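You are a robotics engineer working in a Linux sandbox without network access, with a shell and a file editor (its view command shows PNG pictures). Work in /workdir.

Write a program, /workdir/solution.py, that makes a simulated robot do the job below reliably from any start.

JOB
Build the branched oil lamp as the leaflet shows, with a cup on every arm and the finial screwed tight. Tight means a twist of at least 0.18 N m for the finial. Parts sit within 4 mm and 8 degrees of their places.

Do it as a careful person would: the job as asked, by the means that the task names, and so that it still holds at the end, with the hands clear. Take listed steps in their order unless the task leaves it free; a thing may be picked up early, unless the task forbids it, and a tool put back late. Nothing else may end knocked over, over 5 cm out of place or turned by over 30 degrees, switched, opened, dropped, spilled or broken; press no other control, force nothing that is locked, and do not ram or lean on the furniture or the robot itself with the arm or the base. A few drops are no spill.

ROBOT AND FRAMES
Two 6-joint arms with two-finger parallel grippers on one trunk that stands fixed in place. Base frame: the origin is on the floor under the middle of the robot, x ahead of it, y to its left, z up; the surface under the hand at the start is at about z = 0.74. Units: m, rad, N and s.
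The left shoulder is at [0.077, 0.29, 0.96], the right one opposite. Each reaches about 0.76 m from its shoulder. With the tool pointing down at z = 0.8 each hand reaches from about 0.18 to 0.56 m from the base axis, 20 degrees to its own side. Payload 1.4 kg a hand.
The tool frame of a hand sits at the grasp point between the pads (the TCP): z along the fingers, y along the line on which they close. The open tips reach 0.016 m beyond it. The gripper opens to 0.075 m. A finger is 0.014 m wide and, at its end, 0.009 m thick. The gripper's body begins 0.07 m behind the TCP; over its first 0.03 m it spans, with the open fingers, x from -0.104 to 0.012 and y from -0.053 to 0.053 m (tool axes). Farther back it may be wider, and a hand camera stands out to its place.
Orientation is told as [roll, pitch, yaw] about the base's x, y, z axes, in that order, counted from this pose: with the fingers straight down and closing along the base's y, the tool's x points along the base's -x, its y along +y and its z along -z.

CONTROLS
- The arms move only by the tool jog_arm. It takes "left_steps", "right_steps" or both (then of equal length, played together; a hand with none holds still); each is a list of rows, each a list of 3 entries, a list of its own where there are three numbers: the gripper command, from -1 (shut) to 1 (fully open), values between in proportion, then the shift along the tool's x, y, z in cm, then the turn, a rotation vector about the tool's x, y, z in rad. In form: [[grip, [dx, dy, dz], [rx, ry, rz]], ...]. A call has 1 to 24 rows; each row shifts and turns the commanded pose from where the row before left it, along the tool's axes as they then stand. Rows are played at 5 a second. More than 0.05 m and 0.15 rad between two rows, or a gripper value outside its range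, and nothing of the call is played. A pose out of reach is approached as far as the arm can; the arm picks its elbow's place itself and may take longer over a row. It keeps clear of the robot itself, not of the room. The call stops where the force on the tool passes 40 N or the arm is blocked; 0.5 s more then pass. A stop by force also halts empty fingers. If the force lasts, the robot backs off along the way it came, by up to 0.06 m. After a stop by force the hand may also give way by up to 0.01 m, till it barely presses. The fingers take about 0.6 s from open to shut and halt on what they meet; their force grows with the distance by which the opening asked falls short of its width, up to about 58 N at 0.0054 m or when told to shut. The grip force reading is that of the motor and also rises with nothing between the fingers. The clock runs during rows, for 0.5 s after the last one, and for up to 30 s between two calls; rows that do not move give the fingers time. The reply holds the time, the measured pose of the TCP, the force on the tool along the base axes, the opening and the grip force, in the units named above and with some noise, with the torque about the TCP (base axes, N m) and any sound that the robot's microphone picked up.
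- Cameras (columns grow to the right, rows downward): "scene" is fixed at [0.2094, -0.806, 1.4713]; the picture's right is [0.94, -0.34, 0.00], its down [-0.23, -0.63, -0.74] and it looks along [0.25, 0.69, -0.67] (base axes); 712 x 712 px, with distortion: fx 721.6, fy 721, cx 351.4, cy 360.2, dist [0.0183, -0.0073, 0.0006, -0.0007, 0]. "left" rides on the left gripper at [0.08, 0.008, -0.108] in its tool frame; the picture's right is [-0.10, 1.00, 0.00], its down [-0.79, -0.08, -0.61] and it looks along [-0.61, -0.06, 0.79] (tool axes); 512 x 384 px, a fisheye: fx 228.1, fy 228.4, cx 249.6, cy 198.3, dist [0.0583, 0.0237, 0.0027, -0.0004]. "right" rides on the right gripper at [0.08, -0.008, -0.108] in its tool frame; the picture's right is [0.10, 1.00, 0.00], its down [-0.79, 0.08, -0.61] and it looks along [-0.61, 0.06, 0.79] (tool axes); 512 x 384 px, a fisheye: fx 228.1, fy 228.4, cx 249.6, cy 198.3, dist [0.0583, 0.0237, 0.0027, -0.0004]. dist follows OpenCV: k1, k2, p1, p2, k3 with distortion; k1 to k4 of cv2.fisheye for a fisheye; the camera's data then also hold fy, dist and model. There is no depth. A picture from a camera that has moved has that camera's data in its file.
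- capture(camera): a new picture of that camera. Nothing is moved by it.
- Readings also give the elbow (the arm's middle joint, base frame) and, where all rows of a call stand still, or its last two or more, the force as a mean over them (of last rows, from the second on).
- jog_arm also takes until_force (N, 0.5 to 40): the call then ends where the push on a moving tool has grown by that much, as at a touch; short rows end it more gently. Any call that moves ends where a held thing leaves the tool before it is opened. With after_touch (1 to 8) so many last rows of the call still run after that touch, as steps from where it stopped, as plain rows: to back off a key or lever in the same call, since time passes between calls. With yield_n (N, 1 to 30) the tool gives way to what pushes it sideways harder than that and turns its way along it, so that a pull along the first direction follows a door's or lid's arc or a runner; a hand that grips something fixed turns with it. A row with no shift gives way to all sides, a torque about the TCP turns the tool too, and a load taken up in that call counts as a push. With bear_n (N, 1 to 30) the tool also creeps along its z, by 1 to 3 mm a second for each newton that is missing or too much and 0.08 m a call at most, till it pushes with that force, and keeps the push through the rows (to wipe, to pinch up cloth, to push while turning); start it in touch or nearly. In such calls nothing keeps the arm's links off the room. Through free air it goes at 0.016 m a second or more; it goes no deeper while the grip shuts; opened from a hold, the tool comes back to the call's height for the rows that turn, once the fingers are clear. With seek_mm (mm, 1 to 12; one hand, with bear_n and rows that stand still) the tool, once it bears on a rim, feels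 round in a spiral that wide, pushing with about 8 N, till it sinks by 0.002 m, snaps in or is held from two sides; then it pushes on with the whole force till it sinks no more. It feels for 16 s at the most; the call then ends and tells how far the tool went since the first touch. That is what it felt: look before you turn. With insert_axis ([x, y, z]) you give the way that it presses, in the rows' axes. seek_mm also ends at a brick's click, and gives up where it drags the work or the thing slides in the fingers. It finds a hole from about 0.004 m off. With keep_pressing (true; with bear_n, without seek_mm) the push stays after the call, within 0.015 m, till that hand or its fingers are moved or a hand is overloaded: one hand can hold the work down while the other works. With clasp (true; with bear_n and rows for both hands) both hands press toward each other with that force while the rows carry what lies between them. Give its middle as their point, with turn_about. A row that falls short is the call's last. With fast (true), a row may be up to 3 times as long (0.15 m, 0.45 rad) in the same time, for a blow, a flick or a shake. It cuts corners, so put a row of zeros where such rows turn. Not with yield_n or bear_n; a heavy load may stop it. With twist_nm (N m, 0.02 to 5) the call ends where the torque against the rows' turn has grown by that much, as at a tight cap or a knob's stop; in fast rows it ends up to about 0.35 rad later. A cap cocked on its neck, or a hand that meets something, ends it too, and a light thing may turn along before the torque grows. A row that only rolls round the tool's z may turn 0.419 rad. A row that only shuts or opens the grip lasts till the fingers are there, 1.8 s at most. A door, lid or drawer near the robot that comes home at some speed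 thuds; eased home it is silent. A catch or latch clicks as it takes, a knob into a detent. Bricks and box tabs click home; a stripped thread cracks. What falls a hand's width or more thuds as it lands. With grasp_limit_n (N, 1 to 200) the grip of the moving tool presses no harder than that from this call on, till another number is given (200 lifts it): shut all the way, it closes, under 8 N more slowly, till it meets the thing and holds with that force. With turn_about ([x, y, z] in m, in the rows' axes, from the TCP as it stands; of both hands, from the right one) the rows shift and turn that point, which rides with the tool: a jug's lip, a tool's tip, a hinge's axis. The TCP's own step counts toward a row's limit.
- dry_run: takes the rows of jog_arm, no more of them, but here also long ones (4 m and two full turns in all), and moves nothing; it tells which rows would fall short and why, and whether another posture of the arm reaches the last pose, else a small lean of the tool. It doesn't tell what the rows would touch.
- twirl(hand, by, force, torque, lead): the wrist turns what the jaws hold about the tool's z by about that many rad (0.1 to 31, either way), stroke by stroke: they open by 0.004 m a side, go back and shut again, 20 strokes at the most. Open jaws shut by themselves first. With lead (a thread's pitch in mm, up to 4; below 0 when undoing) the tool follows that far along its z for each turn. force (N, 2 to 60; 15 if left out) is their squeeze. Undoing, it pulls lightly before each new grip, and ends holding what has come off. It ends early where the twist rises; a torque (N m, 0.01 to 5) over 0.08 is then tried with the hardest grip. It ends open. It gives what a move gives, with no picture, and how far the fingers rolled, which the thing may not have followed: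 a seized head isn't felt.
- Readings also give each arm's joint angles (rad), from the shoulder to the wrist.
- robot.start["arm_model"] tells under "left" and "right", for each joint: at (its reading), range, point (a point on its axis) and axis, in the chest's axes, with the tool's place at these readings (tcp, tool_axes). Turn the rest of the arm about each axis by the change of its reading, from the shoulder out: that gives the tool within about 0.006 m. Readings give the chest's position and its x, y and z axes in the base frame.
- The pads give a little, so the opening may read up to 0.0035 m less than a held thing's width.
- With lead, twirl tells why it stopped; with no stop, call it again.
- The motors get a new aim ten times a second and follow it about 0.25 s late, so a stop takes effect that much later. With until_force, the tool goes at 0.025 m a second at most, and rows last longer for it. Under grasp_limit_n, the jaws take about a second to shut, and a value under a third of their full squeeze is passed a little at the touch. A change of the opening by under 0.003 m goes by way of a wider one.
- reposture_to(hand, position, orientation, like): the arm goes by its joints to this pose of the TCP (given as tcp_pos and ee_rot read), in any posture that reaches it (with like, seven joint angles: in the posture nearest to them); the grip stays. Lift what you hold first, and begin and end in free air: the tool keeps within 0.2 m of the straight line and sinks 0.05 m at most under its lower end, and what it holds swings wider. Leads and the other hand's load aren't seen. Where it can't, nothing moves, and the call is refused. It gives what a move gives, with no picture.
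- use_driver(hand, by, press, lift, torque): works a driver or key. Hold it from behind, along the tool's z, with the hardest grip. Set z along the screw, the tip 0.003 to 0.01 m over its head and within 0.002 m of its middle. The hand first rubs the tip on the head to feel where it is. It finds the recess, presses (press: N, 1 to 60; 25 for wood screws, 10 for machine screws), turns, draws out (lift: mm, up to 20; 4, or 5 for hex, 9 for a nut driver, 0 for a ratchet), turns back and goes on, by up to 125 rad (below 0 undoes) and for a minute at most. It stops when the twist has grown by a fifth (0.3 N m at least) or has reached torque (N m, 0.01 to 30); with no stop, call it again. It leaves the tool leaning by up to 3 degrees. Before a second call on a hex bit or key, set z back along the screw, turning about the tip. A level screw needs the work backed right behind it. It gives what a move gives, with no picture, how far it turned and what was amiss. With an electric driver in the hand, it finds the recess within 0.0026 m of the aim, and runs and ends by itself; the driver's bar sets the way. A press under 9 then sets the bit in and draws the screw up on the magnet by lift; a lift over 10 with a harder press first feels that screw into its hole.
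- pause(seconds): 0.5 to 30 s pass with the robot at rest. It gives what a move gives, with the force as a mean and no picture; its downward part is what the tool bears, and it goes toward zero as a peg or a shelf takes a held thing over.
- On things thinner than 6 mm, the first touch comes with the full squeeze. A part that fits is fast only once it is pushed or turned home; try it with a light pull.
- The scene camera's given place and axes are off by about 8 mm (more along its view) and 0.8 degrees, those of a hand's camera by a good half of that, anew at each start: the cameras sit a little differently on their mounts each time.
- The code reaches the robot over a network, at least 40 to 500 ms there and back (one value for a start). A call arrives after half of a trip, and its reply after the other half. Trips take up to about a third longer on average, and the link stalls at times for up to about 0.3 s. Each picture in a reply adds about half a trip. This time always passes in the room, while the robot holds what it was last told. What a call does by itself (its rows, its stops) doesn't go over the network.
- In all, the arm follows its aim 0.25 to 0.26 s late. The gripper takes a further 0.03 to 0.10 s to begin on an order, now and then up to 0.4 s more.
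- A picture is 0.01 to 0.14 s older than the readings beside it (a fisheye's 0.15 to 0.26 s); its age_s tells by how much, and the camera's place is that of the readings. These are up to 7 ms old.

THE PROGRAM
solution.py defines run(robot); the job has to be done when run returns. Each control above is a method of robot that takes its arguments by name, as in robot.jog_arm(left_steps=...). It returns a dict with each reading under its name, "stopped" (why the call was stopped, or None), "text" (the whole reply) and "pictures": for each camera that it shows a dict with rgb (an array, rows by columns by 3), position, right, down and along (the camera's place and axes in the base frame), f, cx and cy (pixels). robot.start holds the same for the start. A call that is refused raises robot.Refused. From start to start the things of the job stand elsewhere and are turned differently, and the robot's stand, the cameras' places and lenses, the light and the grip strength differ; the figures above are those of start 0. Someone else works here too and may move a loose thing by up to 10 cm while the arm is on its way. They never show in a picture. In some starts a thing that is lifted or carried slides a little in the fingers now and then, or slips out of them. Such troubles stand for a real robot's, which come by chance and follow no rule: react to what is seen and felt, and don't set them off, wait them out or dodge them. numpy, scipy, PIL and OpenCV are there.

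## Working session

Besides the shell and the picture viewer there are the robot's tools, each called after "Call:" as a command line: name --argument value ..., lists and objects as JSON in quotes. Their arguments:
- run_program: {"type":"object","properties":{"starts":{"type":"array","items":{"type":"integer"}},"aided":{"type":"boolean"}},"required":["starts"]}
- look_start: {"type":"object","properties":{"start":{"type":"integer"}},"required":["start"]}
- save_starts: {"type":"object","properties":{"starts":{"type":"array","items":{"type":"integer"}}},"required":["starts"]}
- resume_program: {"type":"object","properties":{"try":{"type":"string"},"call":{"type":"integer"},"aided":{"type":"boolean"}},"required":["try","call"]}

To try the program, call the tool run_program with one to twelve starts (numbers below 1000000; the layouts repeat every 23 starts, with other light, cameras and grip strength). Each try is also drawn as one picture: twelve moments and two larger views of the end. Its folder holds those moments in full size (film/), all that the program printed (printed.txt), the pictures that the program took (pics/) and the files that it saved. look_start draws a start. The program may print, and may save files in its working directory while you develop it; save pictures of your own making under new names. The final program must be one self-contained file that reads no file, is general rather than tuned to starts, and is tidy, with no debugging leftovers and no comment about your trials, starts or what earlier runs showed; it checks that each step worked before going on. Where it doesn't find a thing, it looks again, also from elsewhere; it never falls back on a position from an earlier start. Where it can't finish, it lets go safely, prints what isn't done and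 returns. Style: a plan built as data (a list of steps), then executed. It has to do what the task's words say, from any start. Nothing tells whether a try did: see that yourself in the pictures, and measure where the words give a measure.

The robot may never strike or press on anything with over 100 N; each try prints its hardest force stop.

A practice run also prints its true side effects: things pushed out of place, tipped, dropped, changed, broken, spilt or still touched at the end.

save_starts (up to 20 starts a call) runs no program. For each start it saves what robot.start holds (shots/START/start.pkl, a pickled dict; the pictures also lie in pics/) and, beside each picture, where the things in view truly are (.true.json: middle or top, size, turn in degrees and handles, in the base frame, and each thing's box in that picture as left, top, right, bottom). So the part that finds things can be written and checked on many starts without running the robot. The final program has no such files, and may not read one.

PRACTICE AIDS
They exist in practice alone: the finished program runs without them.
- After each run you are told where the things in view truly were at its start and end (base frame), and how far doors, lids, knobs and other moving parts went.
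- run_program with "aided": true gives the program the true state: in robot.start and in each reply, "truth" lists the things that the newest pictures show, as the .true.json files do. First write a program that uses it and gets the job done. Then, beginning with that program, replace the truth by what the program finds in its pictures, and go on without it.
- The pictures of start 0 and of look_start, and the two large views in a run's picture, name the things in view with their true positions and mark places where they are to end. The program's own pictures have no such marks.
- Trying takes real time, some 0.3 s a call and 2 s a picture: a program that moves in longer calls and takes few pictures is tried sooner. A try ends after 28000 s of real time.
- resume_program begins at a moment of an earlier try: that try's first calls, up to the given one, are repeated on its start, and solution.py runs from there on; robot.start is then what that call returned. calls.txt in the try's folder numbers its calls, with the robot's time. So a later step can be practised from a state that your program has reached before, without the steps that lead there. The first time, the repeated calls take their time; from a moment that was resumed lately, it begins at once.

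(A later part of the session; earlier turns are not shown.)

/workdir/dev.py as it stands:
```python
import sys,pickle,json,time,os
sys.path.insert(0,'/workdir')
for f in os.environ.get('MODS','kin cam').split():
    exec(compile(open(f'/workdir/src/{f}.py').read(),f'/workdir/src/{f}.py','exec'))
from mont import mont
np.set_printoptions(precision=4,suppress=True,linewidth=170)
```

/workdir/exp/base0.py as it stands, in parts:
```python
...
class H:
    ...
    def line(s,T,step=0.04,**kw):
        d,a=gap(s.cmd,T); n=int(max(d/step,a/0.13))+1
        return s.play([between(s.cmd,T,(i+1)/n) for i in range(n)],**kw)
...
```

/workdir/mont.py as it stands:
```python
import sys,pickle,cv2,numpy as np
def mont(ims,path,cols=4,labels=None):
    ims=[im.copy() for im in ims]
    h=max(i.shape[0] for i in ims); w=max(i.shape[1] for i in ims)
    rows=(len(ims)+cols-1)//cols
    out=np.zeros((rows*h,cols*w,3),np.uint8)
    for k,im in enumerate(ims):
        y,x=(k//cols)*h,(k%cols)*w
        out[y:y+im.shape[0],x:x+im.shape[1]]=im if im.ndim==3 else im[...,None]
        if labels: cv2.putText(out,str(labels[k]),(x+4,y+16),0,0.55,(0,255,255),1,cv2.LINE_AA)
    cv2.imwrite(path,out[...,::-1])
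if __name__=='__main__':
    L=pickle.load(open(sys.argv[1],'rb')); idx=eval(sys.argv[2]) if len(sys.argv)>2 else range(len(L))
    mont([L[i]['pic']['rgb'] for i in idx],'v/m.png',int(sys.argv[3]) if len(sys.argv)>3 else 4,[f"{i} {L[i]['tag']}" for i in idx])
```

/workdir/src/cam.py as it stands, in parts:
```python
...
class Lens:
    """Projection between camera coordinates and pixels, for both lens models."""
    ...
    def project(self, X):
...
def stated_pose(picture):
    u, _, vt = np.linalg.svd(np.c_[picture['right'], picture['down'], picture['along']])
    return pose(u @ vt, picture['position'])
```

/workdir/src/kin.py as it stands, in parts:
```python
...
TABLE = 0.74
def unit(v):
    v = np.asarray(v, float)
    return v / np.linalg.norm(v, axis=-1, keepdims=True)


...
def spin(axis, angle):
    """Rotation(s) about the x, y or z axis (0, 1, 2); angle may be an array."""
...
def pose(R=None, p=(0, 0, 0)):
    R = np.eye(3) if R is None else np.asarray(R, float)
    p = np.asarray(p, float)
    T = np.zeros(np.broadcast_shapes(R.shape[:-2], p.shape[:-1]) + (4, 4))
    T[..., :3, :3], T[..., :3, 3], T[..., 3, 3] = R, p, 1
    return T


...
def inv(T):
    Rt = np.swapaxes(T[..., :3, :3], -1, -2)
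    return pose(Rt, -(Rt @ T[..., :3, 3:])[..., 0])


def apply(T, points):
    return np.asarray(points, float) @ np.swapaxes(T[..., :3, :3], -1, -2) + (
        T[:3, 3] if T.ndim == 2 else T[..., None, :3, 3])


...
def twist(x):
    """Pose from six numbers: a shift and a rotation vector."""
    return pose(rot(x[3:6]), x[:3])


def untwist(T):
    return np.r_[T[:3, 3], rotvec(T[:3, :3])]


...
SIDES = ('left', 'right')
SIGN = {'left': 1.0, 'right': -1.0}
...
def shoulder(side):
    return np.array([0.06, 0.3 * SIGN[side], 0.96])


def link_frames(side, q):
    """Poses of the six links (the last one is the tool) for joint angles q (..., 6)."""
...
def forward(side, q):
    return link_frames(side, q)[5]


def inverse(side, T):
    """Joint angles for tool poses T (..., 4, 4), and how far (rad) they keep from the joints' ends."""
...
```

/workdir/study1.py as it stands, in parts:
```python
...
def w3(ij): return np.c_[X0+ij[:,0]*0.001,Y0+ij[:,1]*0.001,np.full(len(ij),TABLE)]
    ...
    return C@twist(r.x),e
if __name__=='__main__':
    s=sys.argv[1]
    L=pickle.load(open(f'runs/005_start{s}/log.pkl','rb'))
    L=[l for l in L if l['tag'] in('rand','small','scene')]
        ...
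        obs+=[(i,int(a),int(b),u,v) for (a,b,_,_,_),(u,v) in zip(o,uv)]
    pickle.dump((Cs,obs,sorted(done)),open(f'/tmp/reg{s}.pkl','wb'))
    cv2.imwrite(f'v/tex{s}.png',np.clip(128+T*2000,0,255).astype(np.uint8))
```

```bash
cd /workdir; cat > study2.py <<'E'
exec(open('/workdir/study1.py').read().split("if __name__")[0])
def ba(s):
    L=pickle.load(open(f'runs/005_start{s}/log.pkl','rb')); L=[l for l in L if l['tag'] in('rand','small','scene')]
    Cs,obs,done=pickle.load(open(f'/tmp/reg{s}.pkl','rb')); obs=np.array(obs)
    key=obs[:,1]*10000+obs[:,2]; u,pi,cnt=np.unique(key,return_inverse=True,return_counts=True)
    P=w3(np.c_[u//10000,u%10000]); ci=obs[:,0].astype(int); uv=obs[:,3:5]; Cs=np.array(Cs); n=len(Cs); C0=Cs.copy()
    lens=[Lens(l['pic']) for l in L]
    def proj(X):
        out=lens[1].project(X); m=ci==0; out[m]=lens[0].project(X[m]); return out
    for it in range(8):
        Ci=inv(Cs)[ci]; X=(Ci[:,:3,:3]@P[pi][:,:,None])[...,0]+Ci[:,:3,3]
        r=proj(X)-uv; J=np.stack([(proj(X+1e-6*e)-proj(X))/1e-6 for e in np.eye(3)],-1)
        Xx=np.cross(X[:,None,:],np.eye(3)[None]).transpose(0,2,1)
        Jc=np.concatenate([-J,J@Xx],-1); Jp=(J@Ci[:,:3,:3])[...,:2]
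        w=1/np.sqrt(1+(r**2).sum(1)/0.3**2)
        rows=np.arange(len(r)*2).reshape(-1,2)
        A=sp.coo_matrix((np.concatenate([Jc,Jp],-1).ravel()*np.repeat(w,16),(np.repeat(rows.ravel(),8),np.repeat(np.c_[ci[:,None]*6+np.arange(6),6*n+pi[:,None]*2+np.arange(2)][:,None,:],2,1).ravel())),shape=(len(r)*2,6*n+2*len(P))).tocsr()
        H=(A.T@A+sp.eye(A.shape[1])*1.0).tocsc(); dx=-spl.spsolve(H,A.T@(r*w[:,None]).ravel())
        for i in range(n): Cs[i]=Cs[i]@twist(dx[6*i:6*i+6])
        P[:,:2]+=dx[6*n:].reshape(-1,2)
    print('median',np.median(np.linalg.norm(r,axis=1)))
    cnts=np.bincount(ci,minlength=n)
    out=[dict(side=l['side'],tag=l['tag'],q=l['q'],T=l['T'],cmd=l['cmd'],C=Cs[i],C0=stated_pose(l['pic']),n=cnts[i],F=l['F'],i=i) for i,l in enumerate(L)]
    pickle.dump(out,open(f'/workdir/v/ba{s}.pkl','wb'))
for s in sys.argv[1:]: ba(s)
E
python3 study2.py 0 5
cat > study3.py <<'E'
exec(open('/workdir/dev.py').read())
from scipy.optimize import least_squares
CAM={'left':twist(np.array([0.0799,0.0078,-0.1072,-0.497,-0.5477,1.6012])),'right':twist(np.array([0.0797,-0.008,-0.1079,-0.5338,-0.4838,1.415]))}
def axes(side,Q):
    F=link_frames(side,Q); s=SIGN[side]
    A=np.stack([-s*F[0][...,:3,2],F[1][...,:3,1],F[2][...,:3,1],F[3][...,:3,1],s*F[4][...,:3,0],s*F[4][...,:3,2]],-2)
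    P=np.stack([f[...,:3,3] for f in F[:5]]+[F[4][...,:3,3]],-2)
    return F,A,P
def torque(side,Q):
    F,A,P=axes(side,Q)
    masses=[(1,1.2,(0,0,0.13)),(2,1.0,(0.12,0,0.05)),(3,0.45,(0.04,0,-0.06)),(4,0.4,(0,0,-0.03)),(5,0.7,(-0.044,0,-0.09))]
    tau=np.zeros(Q.shape)
    for k,m,c in masses:
        X=apply(F[k],np.array([c],float))[...,0,:]
        for j in range(k+1): tau[...,j]+=(np.cross(X-P[...,j,:],[0,0,-9.81*m])*A[...,j,:]).sum(-1)
    return tau
if __name__=='__main__':
  for s in sys.argv[1:]:
    D=[d for d in pickle.load(open(f'v/ba{s}.pkl','rb')) if d['tag']!='scene' and d['n']>40]
    for name,use in (('offs+mount',0),('+flex',1),('+scale',2),('+dir',3)):
        def res(x,full=False):
            Gm=pose(spin(2,x[2]),(x[0],x[1],0)); out=[]
            for k,side in enumerate(SIDES):
                y=x[4+k*30:34+k*30]; d=[a for a in D if a['side']==side]
                Q=np.array([inverse(side,a['C0']@inv(CAM[side]))[0] for a in d]) if 0 else np.array([inverse(side,a['T'])[0] for a in d])
                Qc=np.array([inverse(side,a['cmd'])[0] for a in d])
                dq=y[:6]+(use>0)*y[12:18]*torque(side,Q)*0.2+(use>1)*y[18:24]*(Q-Q.mean(0))+(use>2)*y[24:30]*np.sign(Q-np.roll(Q,1,0))
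                Cp=forward(side,Q+dq)@CAM[side]@twist(y[6:12])
                C=np.array([a['C'] for a in d]); C[:,:3,3]=(C[:,:3,3]-[0.45,0,TABLE])*(1+x[3])+[0.45,0,TABLE]; C=Gm@C
                out.append(np.c_[(C[:,:3,3]-Cp[:,:3,3])*1000,Rotation.from_matrix(C[:,:3,:3]@Cp[:,:3,:3].transpose(0,2,1)).as_rotvec()*300])
            out=np.vstack(out)
            return out if full else np.r_[out.ravel(),x*20]
        r=least_squares(res,np.zeros(64),loss='soft_l1'); e=res(r.x,True)
        print(s,name,'mm',1.48*np.median(np.abs(e[:,:3]),0),'deg',1.48*np.median(np.abs(e[:,3:]),0)/300*57.3,'gauge',r.x[:4])
        if use in(1,3):
          for k in range(2):
            y=r.x[4+k*30:34+k*30]; print('   off',y[:6]*57.3,'mount',y[6:9]*1000,y[9:12]*57.3,'\n   flex',y[12:18]*57.3*.2,'scale',y[18:24],'dir',y[24:30]*57.3)
E
python3 study3.py 0 5
```

```text
median 0.17029947751493787
median 0.1849970262862245
0 offs+mount mm [0.5855 0.8169 0.4539] deg [0.336  0.1342 0.1482] gauge [ 0.0131  0.0152 -0.0066  0.0142]
0 +flex mm [0.5686 0.8422 0.4723] deg [0.3426 0.1177 0.151 ] gauge [ 0.0131  0.0151 -0.0066  0.0139]
   off [ 0.2846 -0.304   0.4259 -0.5925  0.8623 -0.5562] mount [ 1.4112 -5.2215 -1.6787] [ 0.131  -0.4107  0.3644] 
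   flex [-0.      0.0152  0.0362  0.2722 -0.2448  0.    ] scale [ 0.  0.  0.  0. -0. -0.] dir [ 0. -0.  0.  0. -0.  0.]
   off [-0.0908 -0.2771 -0.2893 -0.0034 -0.2184  0.5898] mount [ 4.2624  4.3224 -5.5487] [-0.3888 -0.1121  0.6197] 
   flex [ 0.      0.0233  0.1236  0.3608 -0.0586  0.    ] scale [0. 0. 0. 0. 0. 0.] dir [0. 0. 0. 0. 0. 0.]
0 +scale mm [0.5502 0.7872 0.4485] deg [0.3345 0.1252 0.1379] gauge [ 0.0132  0.0151 -0.0067  0.0138]
0 +dir mm [0.513  0.6388 0.4411] deg [0.334  0.1174 0.0821] gauge [ 0.0133  0.0151 -0.007   0.0138]
   off [ 0.3173  0.0152 -0.051  -0.5267  0.8652 -0.5507] mount [ 1.4368 -5.3864 -1.4418] [ 0.1209 -0.4104  0.3576] 
   flex [-0.     -0.0152  0.1005  0.2982 -0.1861  0.    ] scale [ 0.001   0.0054  0.0027  0.0025  0.0007 -0.0001] dir [-0.0911 -0.0059 -0.0077 -0.0116 -0.0042 -0.0318]
   off [-0.1225  0.3024 -0.369  -0.0697 -0.22    0.5883] mount [ 4.2703  4.5436 -5.8242] [-0.4153 -0.1143  0.6159] 
   flex [ 0.     -0.0351  0.1358  0.4134  0.0112  0.    ] scale [ 0.0002  0.0058 -0.0006  0.0017  0.001  -0.0008] dir [-0.0912 -0.0104 -0.0046 -0.0098  0.0021 -0.0062]
5 offs+mount mm [0.9188 0.8514 0.6905] deg [0.3406 0.1807 0.2105] gauge [-0.0028  0.0024 -0.0096  0.0191]
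5 +flex mm [0.7676 0.8809 0.7935] deg [0.3044 0.1628 0.2018] gauge [-0.0026  0.0021 -0.0096  0.0199]
   off [ 0.2195 -0.5706  0.9787 -0.4557  1.2645 -1.2202] mount [ 1.9041 -0.7935 -1.6125] [-0.0795 -0.7675  0.865 ] 
   flex [ 0.      0.0416 -0.0887  0.2936 -0.2087 -0.    ] scale [-0. -0. -0. -0. -0. -0.] dir [-0.  0. -0. -0.  0. -0.]
   off [ 0.2036  0.0679  0.8938 -0.3662 -0.2245 -1.4014] mount [-0.5686 -2.8112 -4.8123] [-0.1988  1.1605 -0.7802] 
   flex [-0.     -0.0203 -0.1425  0.345  -0.8611  0.    ] scale [0. 0. 0. 0. 0. 0.] dir [0. 0. 0. 0. 0. 0.]
5 +scale mm [0.6957 0.9061 0.7589] deg [0.2645 0.131  0.1722] gauge [-0.0022  0.0019 -0.0095  0.0205]
5 +dir mm [0.7037 0.823  0.7685] deg [0.2675 0.1352 0.1538] gauge [-0.0022  0.0019 -0.0096  0.0206]
   off [ 0.2148  0.3824 -0.4332 -0.072   1.3976 -1.221 ] mount [ 1.985  -0.9099 -1.2916] [-0.0985 -0.7606  0.8707] 
   flex [ 0.     -0.0723  0.1348 -0.0066 -2.1759  0.    ] scale [ 0.0007  0.0168  0.0025 -0.0033 -0.0196 -0.0005] dir [-0.0738 -0.0052  0.0112  0.0029  0.031   0.0167]
   off [ 0.0821  0.0781  0.387  -0.4359 -0.3283 -1.4375] mount [-0.5668 -3.04   -4.5645] [-0.3003  1.1696 -0.8106] 
   flex [-0.     -0.0027 -0.0891  0.7879  0.0695  0.    ] scale [0.0016 0.0057 0.0067 0.0121 0.009  0.0005] dir [-0.0744 -0.0381 -0.051  -0.0171 -0.0588 -0.0206]
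```

```bash
cd /workdir; cat > study4.py <<'E'
exec(open('/workdir/study3.py').read().split("if __name__")[0])
def plot(xs,ys,label,size=220):
    im=np.full((size,size,3),255,np.uint8); 
    for x,y,c in zip(xs,ys,[(255,0,0),(0,0,255),(0,160,0),(200,120,0)]):
        lo,hi=min(a.min() for a in xs),max(a.max() for a in xs)+1e-9
        for a,b in zip(x,y): cv2.circle(im,(int(10+(a-lo)/(hi-lo)*(size-20)),int(size/2-b*size/2/1.2)),2,c,-1)
    cv2.line(im,(0,size//2),(size,size//2),(0,0,0)); cv2.rectangle(im,(0,0),(size-1,size-1),(0,0,0)); cv2.putText(im,label,(4,14),0,0.45,(0,0,0)); return im
R=[]
for s in sys.argv[1:]:
    D=[d for d in pickle.load(open(f'v/ba{s}.pkl','rb')) if d['tag']!='scene' and d['n']>60]
    def res(x,full=False):
        Gm=pose(spin(2,x[2]),(x[0],x[1],0)); out=[]; ex=[]
        for k,side in enumerate(SIDES):
            y=x[4+k*18:22+k*18]; d=[a for a in D if a['side']==side]
            Q=inverse(side,np.array([a['T'] for a in d]))[0]; Qc=inverse(side,np.array([a['cmd'] for a in d]))[0]
            C=np.array([a['C'] for a in d]); C[:,:3,3]=(C[:,:3,3]-[0.45,0,TABLE])*(1+x[3])+[0.45,0,TABLE]; C=Gm@C
            B=pose(p=shoulder(side))@twist(y[12:18]*USEB)@pose(p=-shoulder(side))
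            Qt=inverse(side,inv(B)@C@inv(CAM[side]@twist(y[6:12])))[0]
            e=(Qt-Q-y[:6])*57.3; out.append(e); ex.append((e,Q,torque(side,Q),Q-np.roll(Q,1,0),Qc-Q))
        return ex if full else np.r_[(np.vstack(out)*[5,3,2,2,2,2]).ravel(),x*20]
    for USEB in (0,1):
        r=least_squares(res,np.zeros(40),loss='soft_l1'); ex=res(r.x,True)
        for k in range(2): print(s,USEB,1.48*np.median(np.abs(ex[k][0]),0),'off',r.x[4+18*k:10+18*k]*57.3,r.x[16+18*k:22+18*k]*([1000]*3+[57.3]*3))
    R+=ex
ims=[]
for n,name in ((1,'q'),(2,'tau'),(3,'dq')):
    for j in range(6): ims.append(plot([np.clip(e[n][:,j],-.1,.1) if n==3 else e[n][:,j] for e in R],[e[0][:,j] for e in R],f'{name}{j+1}'))
mont(ims,'v/m.png',6)
E
python3 study4.py 0 5
```

```text
0 0 [0.1397 0.1655 0.2593 0.2146 0.3325 0.0869] off [ 0.4004 -0.0164  0.3218 -0.3188  0.8875 -0.5284] [-0.  0. -0.  0.  0. -0.]
0 0 [0.1593 0.1716 0.2518 0.1576 0.3027 0.124 ] off [-0.1334  0.0418  0.3595  0.0997 -0.2049  0.5948] [0. 0. 0. 0. 0. 0.]
0 1 [0.1456 0.1702 0.1577 0.1685 0.1337 0.092 ] off [ 0.0301  0.4419  0.1731  0.1564  0.927  -0.5361] [-5.9084 -4.6163 -2.633  -0.1052 -0.7847 -0.0302]
0 1 [0.1349 0.1122 0.1443 0.2145 0.1634 0.0993] off [ 0.1081  0.782   0.3263  0.4563 -0.0388  0.5859] [-2.3642 -5.1869 -1.8264  0.0651 -1.0841  0.1081]
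5 0 [0.1657 0.3579 0.4888 0.4606 0.3479 0.1215] off [ 0.6281 -0.2163  0.627  -0.4587  1.3643 -1.0284] [-0. -0.  0. -0. -0. -0.]
5 0 [0.2784 0.2691 0.2242 0.3967 0.2638 0.2001] off [ 0.1499  0.0081  0.4643 -0.4522 -0.0819 -1.36  ] [0. 0. 0. 0. 0. 0.]
5 1 [0.134  0.1594 0.2234 0.2407 0.2097 0.1419] off [-0.0995  0.0302  0.8942  0.0673  1.3981 -1.2857] [ 0.3141 -3.6706 -3.7209 -0.3275 -0.8906  0.0994]
5 1 [0.2851 0.2434 0.1884 0.322  0.2284 0.1912] off [ 0.1064  0.5967  0.5999 -0.2749 -0.338  -1.5638] [ 3.0356  2.1473 -0.555   0.0008 -0.9693  0.1064]
```

View /workdir/v/m.png

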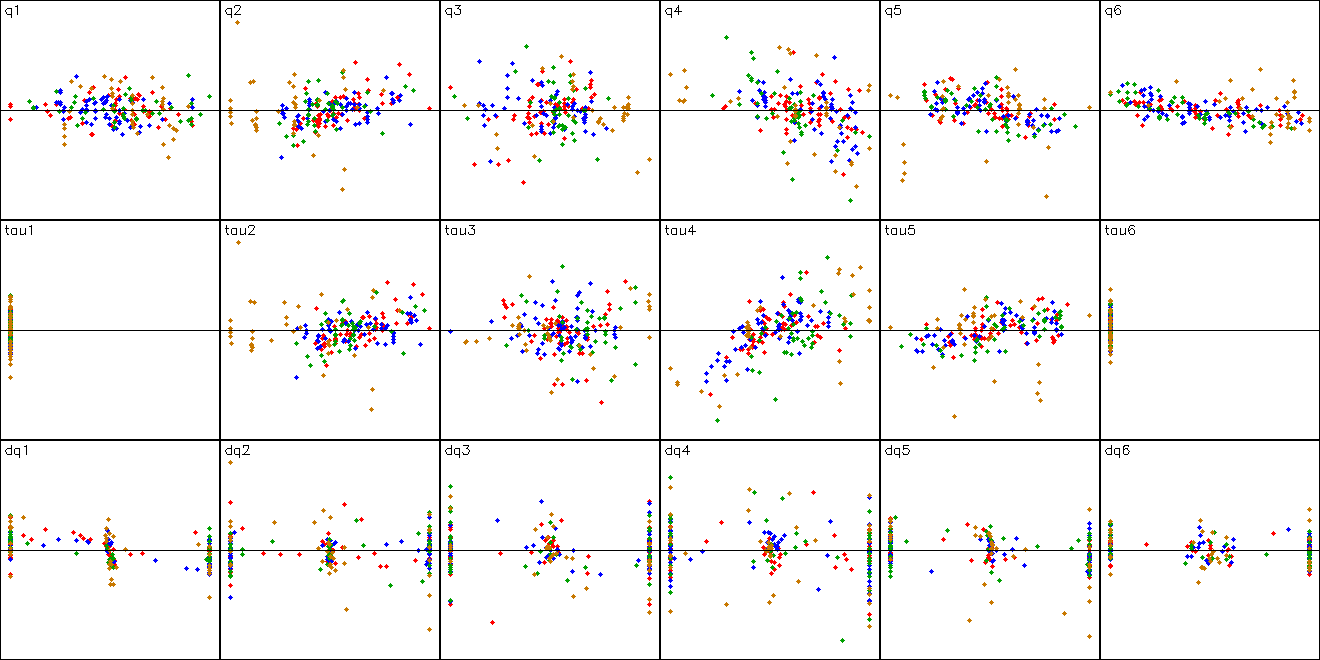

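```bash
cd /workdir; cat > study5.py <<'E'
exec(open('/workdir/study3.py').read().split("if __name__")[0])
for s in sys.argv[1:]:
    D=[d for d in pickle.load(open(f'v/ba{s}.pkl','rb')) if d['tag']!='scene' and d['n']>100]
    pre={}
    for side in SIDES:
        al=[a for a in pickle.load(open(f'v/ba{s}.pkl','rb')) if a['side']==side and a['tag']!='scene']
        Q=inverse(side,np.array([a['T'] for a in al]))[0]; dq=np.clip((Q-np.roll(Q,1,0))/0.004,-1,1); k=np.array([a['n']>100 for a in al])
        pre[side]=(Q[k],dq[k],torque(side,Q[k]),np.array([a['C'] for a in al])[k])
    for name in ('base','base flex','base flex dir','flex dir','base flex dir sgn','flex dir sgn','link flex dir sgn'):
        def res(x,full=False):
            Gm=pose(spin(2,x[2]),(x[0],x[1],0)); out=[]
            for k,side in enumerate(SIDES):
                y=x[4+k*36:40+k*36]; Q,dr,tau,C=pre[side]; C=C.copy()
                dq=y[:6]+('flex' in name)*y[12:18]*tau*0.2+('dir' in name)*y[24:30]*dr+('sgn' in name)*y[30:36]*np.tanh(tau/0.15)
                B=pose(p=shoulder(side))@twist(y[18:24]*('base' in name))@pose(p=-shoulder(side))
                if 'link' in name: B=pose(p=shoulder(side))@twist(y[18:24]*[0,0,0,1,1,0])@pose(p=-shoulder(side))
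                Cp=B@forward(side,Q+dq)@CAM[side]@twist(y[6:12])
                C[:,:3,3]=(C[:,:3,3]-[0.45,0,TABLE])*(1+x[3])+[0.45,0,TABLE]; C=Gm@C
                out.append(np.c_[(C[:,:3,3]-Cp[:,:3,3])*1000,Rotation.from_matrix(C[:,:3,:3]@Cp[:,:3,:3].transpose(0,2,1)).as_rotvec()*300])
            out=np.vstack(out)
            return out if full else np.r_[out.ravel(),x*20]
        r=least_squares(res,np.zeros(76),loss='soft_l1',f_scale=0.5); e=res(r.x,True)
        print(s,name,'mm',1.48*np.median(np.abs(e[:,:3]),0),'deg',1.48*np.median(np.abs(e[:,3:]),0)/300*57.3,'gauge',r.x[:4])
        if name in('base flex dir sgn',):
          for k in range(2):
            y=r.x[4+k*36:40+k*36]; print('   off',y[:6]*57.3,'mount',y[6:9]*1000,y[9:12]*57.3,'\n   flex',y[12:18]*57.3*.2,'base',y[18:21]*1000,y[21:24]*57.3,'\n   dir',y[24:30]*57.3,'sgn',y[30:]*57.3)
E
python3 study5.py 0 5
```

```text
0 base mm [0.448  0.6867 0.4796] deg [0.1414 0.1402 0.1371] gauge [ 0.0085  0.0102 -0.0027  0.0147]
0 base flex mm [0.4366 0.6583 0.3431] deg [0.0735 0.0795 0.1344] gauge [ 0.0082  0.0101 -0.0002  0.015 ]
0 base flex dir mm [0.378  0.4817 0.2941] deg [0.0665 0.0657 0.0638] gauge [ 0.0083  0.0101 -0.0021  0.014 ]
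0 flex dir mm [0.5079 0.5022 0.4504] deg [0.2802 0.1098 0.0632] gauge [ 0.0136  0.0151 -0.0069  0.0136]
0 base flex dir sgn mm [0.3447 0.4617 0.2867] deg [0.0533 0.056  0.0671] gauge [ 0.0083  0.0101 -0.0015  0.014 ]
   off [ 0.0206  0.0902  0.1286 -0.2036  0.8478 -0.5452] mount [ 1.498  -5.2508 -1.1876] [ 0.0427 -0.3816  0.3544] 
   flex [ 0.      0.0469  0.0244  0.1601  0.0693 -0.    ] base [-5.6622 -4.6934 -2.618 ] [-0.0904 -1.0637 -0.0208] 
   dir [-0.1139 -0.0211 -0.0008 -0.0224 -0.0638 -0.0348] sgn [ 0.      0.0902  0.1286  0.213   0.1142 -0.    ]
   off [ 0.0994  0.4021  0.113   0.3249 -0.1037  0.5743] mount [ 4.2751  4.4201 -5.5633] [-0.4309 -0.0882  0.6188] 
   flex [ 0.      0.0344 -0.0035  0.2835  0.0307  0.    ] base [-2.3994 -4.8029 -2.575 ] [ 0.0329 -1.4218  0.0995] 
   dir [-0.1047 -0.0154 -0.0046 -0.0055 -0.0322 -0.0265] sgn [-0.      0.4021  0.113   0.1706  0.1387  0.    ]
0 flex dir sgn mm [0.5286 0.5101 0.409 ] deg [0.2931 0.0864 0.0643] gauge [ 0.0135  0.015  -0.0071  0.0136]
0 link flex dir sgn mm [0.4743 0.4595 0.323 ] deg [0.0514 0.0526 0.0631] gauge [ 0.013   0.015  -0.0072  0.0144]
5 base mm [0.7104 0.3975 0.3436] deg [0.1661 0.1231 0.1569] gauge [-0.0024  0.0017 -0.0057  0.0147]
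5 base flex mm [0.4827 0.4502 0.333 ] deg [0.1021 0.0919 0.1453] gauge [-0.0028  0.0015 -0.0055  0.015 ]
5 base flex dir mm [0.3575 0.3865 0.3209] deg [0.0834 0.0869 0.0862] gauge [-0.0028  0.0016 -0.0061  0.0142]
5 flex dir mm [0.6842 0.6356 0.4446] deg [0.3198 0.081  0.1006] gauge [-0.0025  0.0024 -0.0119  0.0183]
5 base flex dir sgn mm [0.366  0.432  0.3088] deg [0.0655 0.0892 0.0886] gauge [-0.0028  0.0017 -0.0067  0.0142]
   off [-0.0313 -0.0861  0.3882 -0.6849  1.1683 -1.3529] mount [ 2.0499 -0.8663  0.3524] [-0.1786 -0.703   0.859 ] 
   flex [ 0.      0.0564  0.0118  0.2554  0.011  -0.    ] base [ 0.1542 -2.9139 -1.672 ] [-0.1909 -1.0383  0.031 ] 
   dir [-0.083   0.0167  0.0186 -0.0111  0.0114 -0.0282] sgn [ 0.     -0.0861  0.3882  0.4172  0.2201  0.    ]
   off [ 0.1407  0.1734  0.4062 -0.1772 -0.5263 -1.5301] mount [-0.7771 -2.4217 -4.732 ] [-0.2318  1.1391 -0.6935] 
   flex [-0.      0.0288 -0.0939  0.166  -0.0745  0.    ] base [ 2.6616  1.2468 -2.1925] [-0.2297 -0.8778  0.1404] 
   dir [-0.154  -0.0348 -0.045  -0.0797 -0.046   0.0205] sgn [0.     0.1734 0.4062 0.0676 0.0897 0.    ]
5 flex dir sgn mm [0.7058 0.7072 0.4553] deg [0.242  0.0768 0.0989] gauge [-0.0024  0.0023 -0.012   0.0186]
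5 link flex dir sgn mm [0.5223 0.5067 0.3213] deg [0.0775 0.069  0.0952] gauge [-0.0035  0.003  -0.0128  0.0184]
```

```bash
cd /workdir
cat > /tmp/t.py <<'E'
exec(open('/workdir/dev.py').read())
L=pickle.load(open('runs/005_start0/log.pkl','rb'))
for side in SIDES:
    d=np.array([untwist(inv(l['T'])@stated_pose(l['pic'])) for l in L if l['cam']==side]); print(d.mean(0),d.std(0))
ims=[]
def crop(p,T,R,label):
    # orthographic-like view resampled about the tool
    lens=Lens(p); C=stated_pose(p); c=apply(T,[[-0.02,0,-0.11]])[0]
    z=unit(c-C[:3,3]); y=unit(T[:3,2]-z*(z@T[:3,2])); x=np.cross(y,z)
    u,v=np.meshgrid(np.arange(-200,200)*0.0007,np.arange(-300,220)*0.0007)
    X=c+u[...,None]*x+v[...,None]*y; uv=lens.project(apply(inv(C),X)).astype(np.float32)
    im=cv2.remap(p['rgb'],uv[...,0],uv[...,1],cv2.INTER_CUBIC); im=(255*(im/255.)**0.6).astype(np.uint8)
    print(label,'view dir in tool',T[:3,:3].T@z)
    return im
for s,side in((0,'right'),(4,'right'),(9,'left'),(15,'left'),(12,'left'),(2,'left'),(6,'right')):
    d=pickle.load(open(f'shots/{s}/start.pkl','rb')); T=forward(side,np.delete(d['arm_model'][side]['at'],2))
    ims.append(crop(d['pictures']['scene'],T,None,s))
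l=L[-1]; ims.append(crop(l['pic'],l['T'],None,l['tag']))
mont(ims,'v/m.png',4)
E
python3 /tmp/t.py
```

```text
[ 0.0801  0.0078 -0.1075 -0.4972 -0.5468  1.6012] [0.0004 0.0004 0.0003 0.0012 0.0012 0.0009]
[ 0.0799 -0.0082 -0.1078 -0.5345 -0.4838  1.4146] [0.0005 0.0003 0.0003 0.0009 0.0012 0.0007]
0 view dir in tool [-0.153   0.8487  0.5063]
4 view dir in tool [0.093  0.9037 0.418 ]
9 view dir in tool [-0.0218 -0.6868  0.7265]
15 view dir in tool [-0.2742 -0.7769  0.5668]
12 view dir in tool [-0.2494 -0.7786  0.5758]
2 view dir in tool [-0.2873  0.3807  0.8789]
6 view dir in tool [ 0.084  -0.9338  0.3479]
gripe view dir in tool [ 0.6133  0.6737 -0.4123]
```

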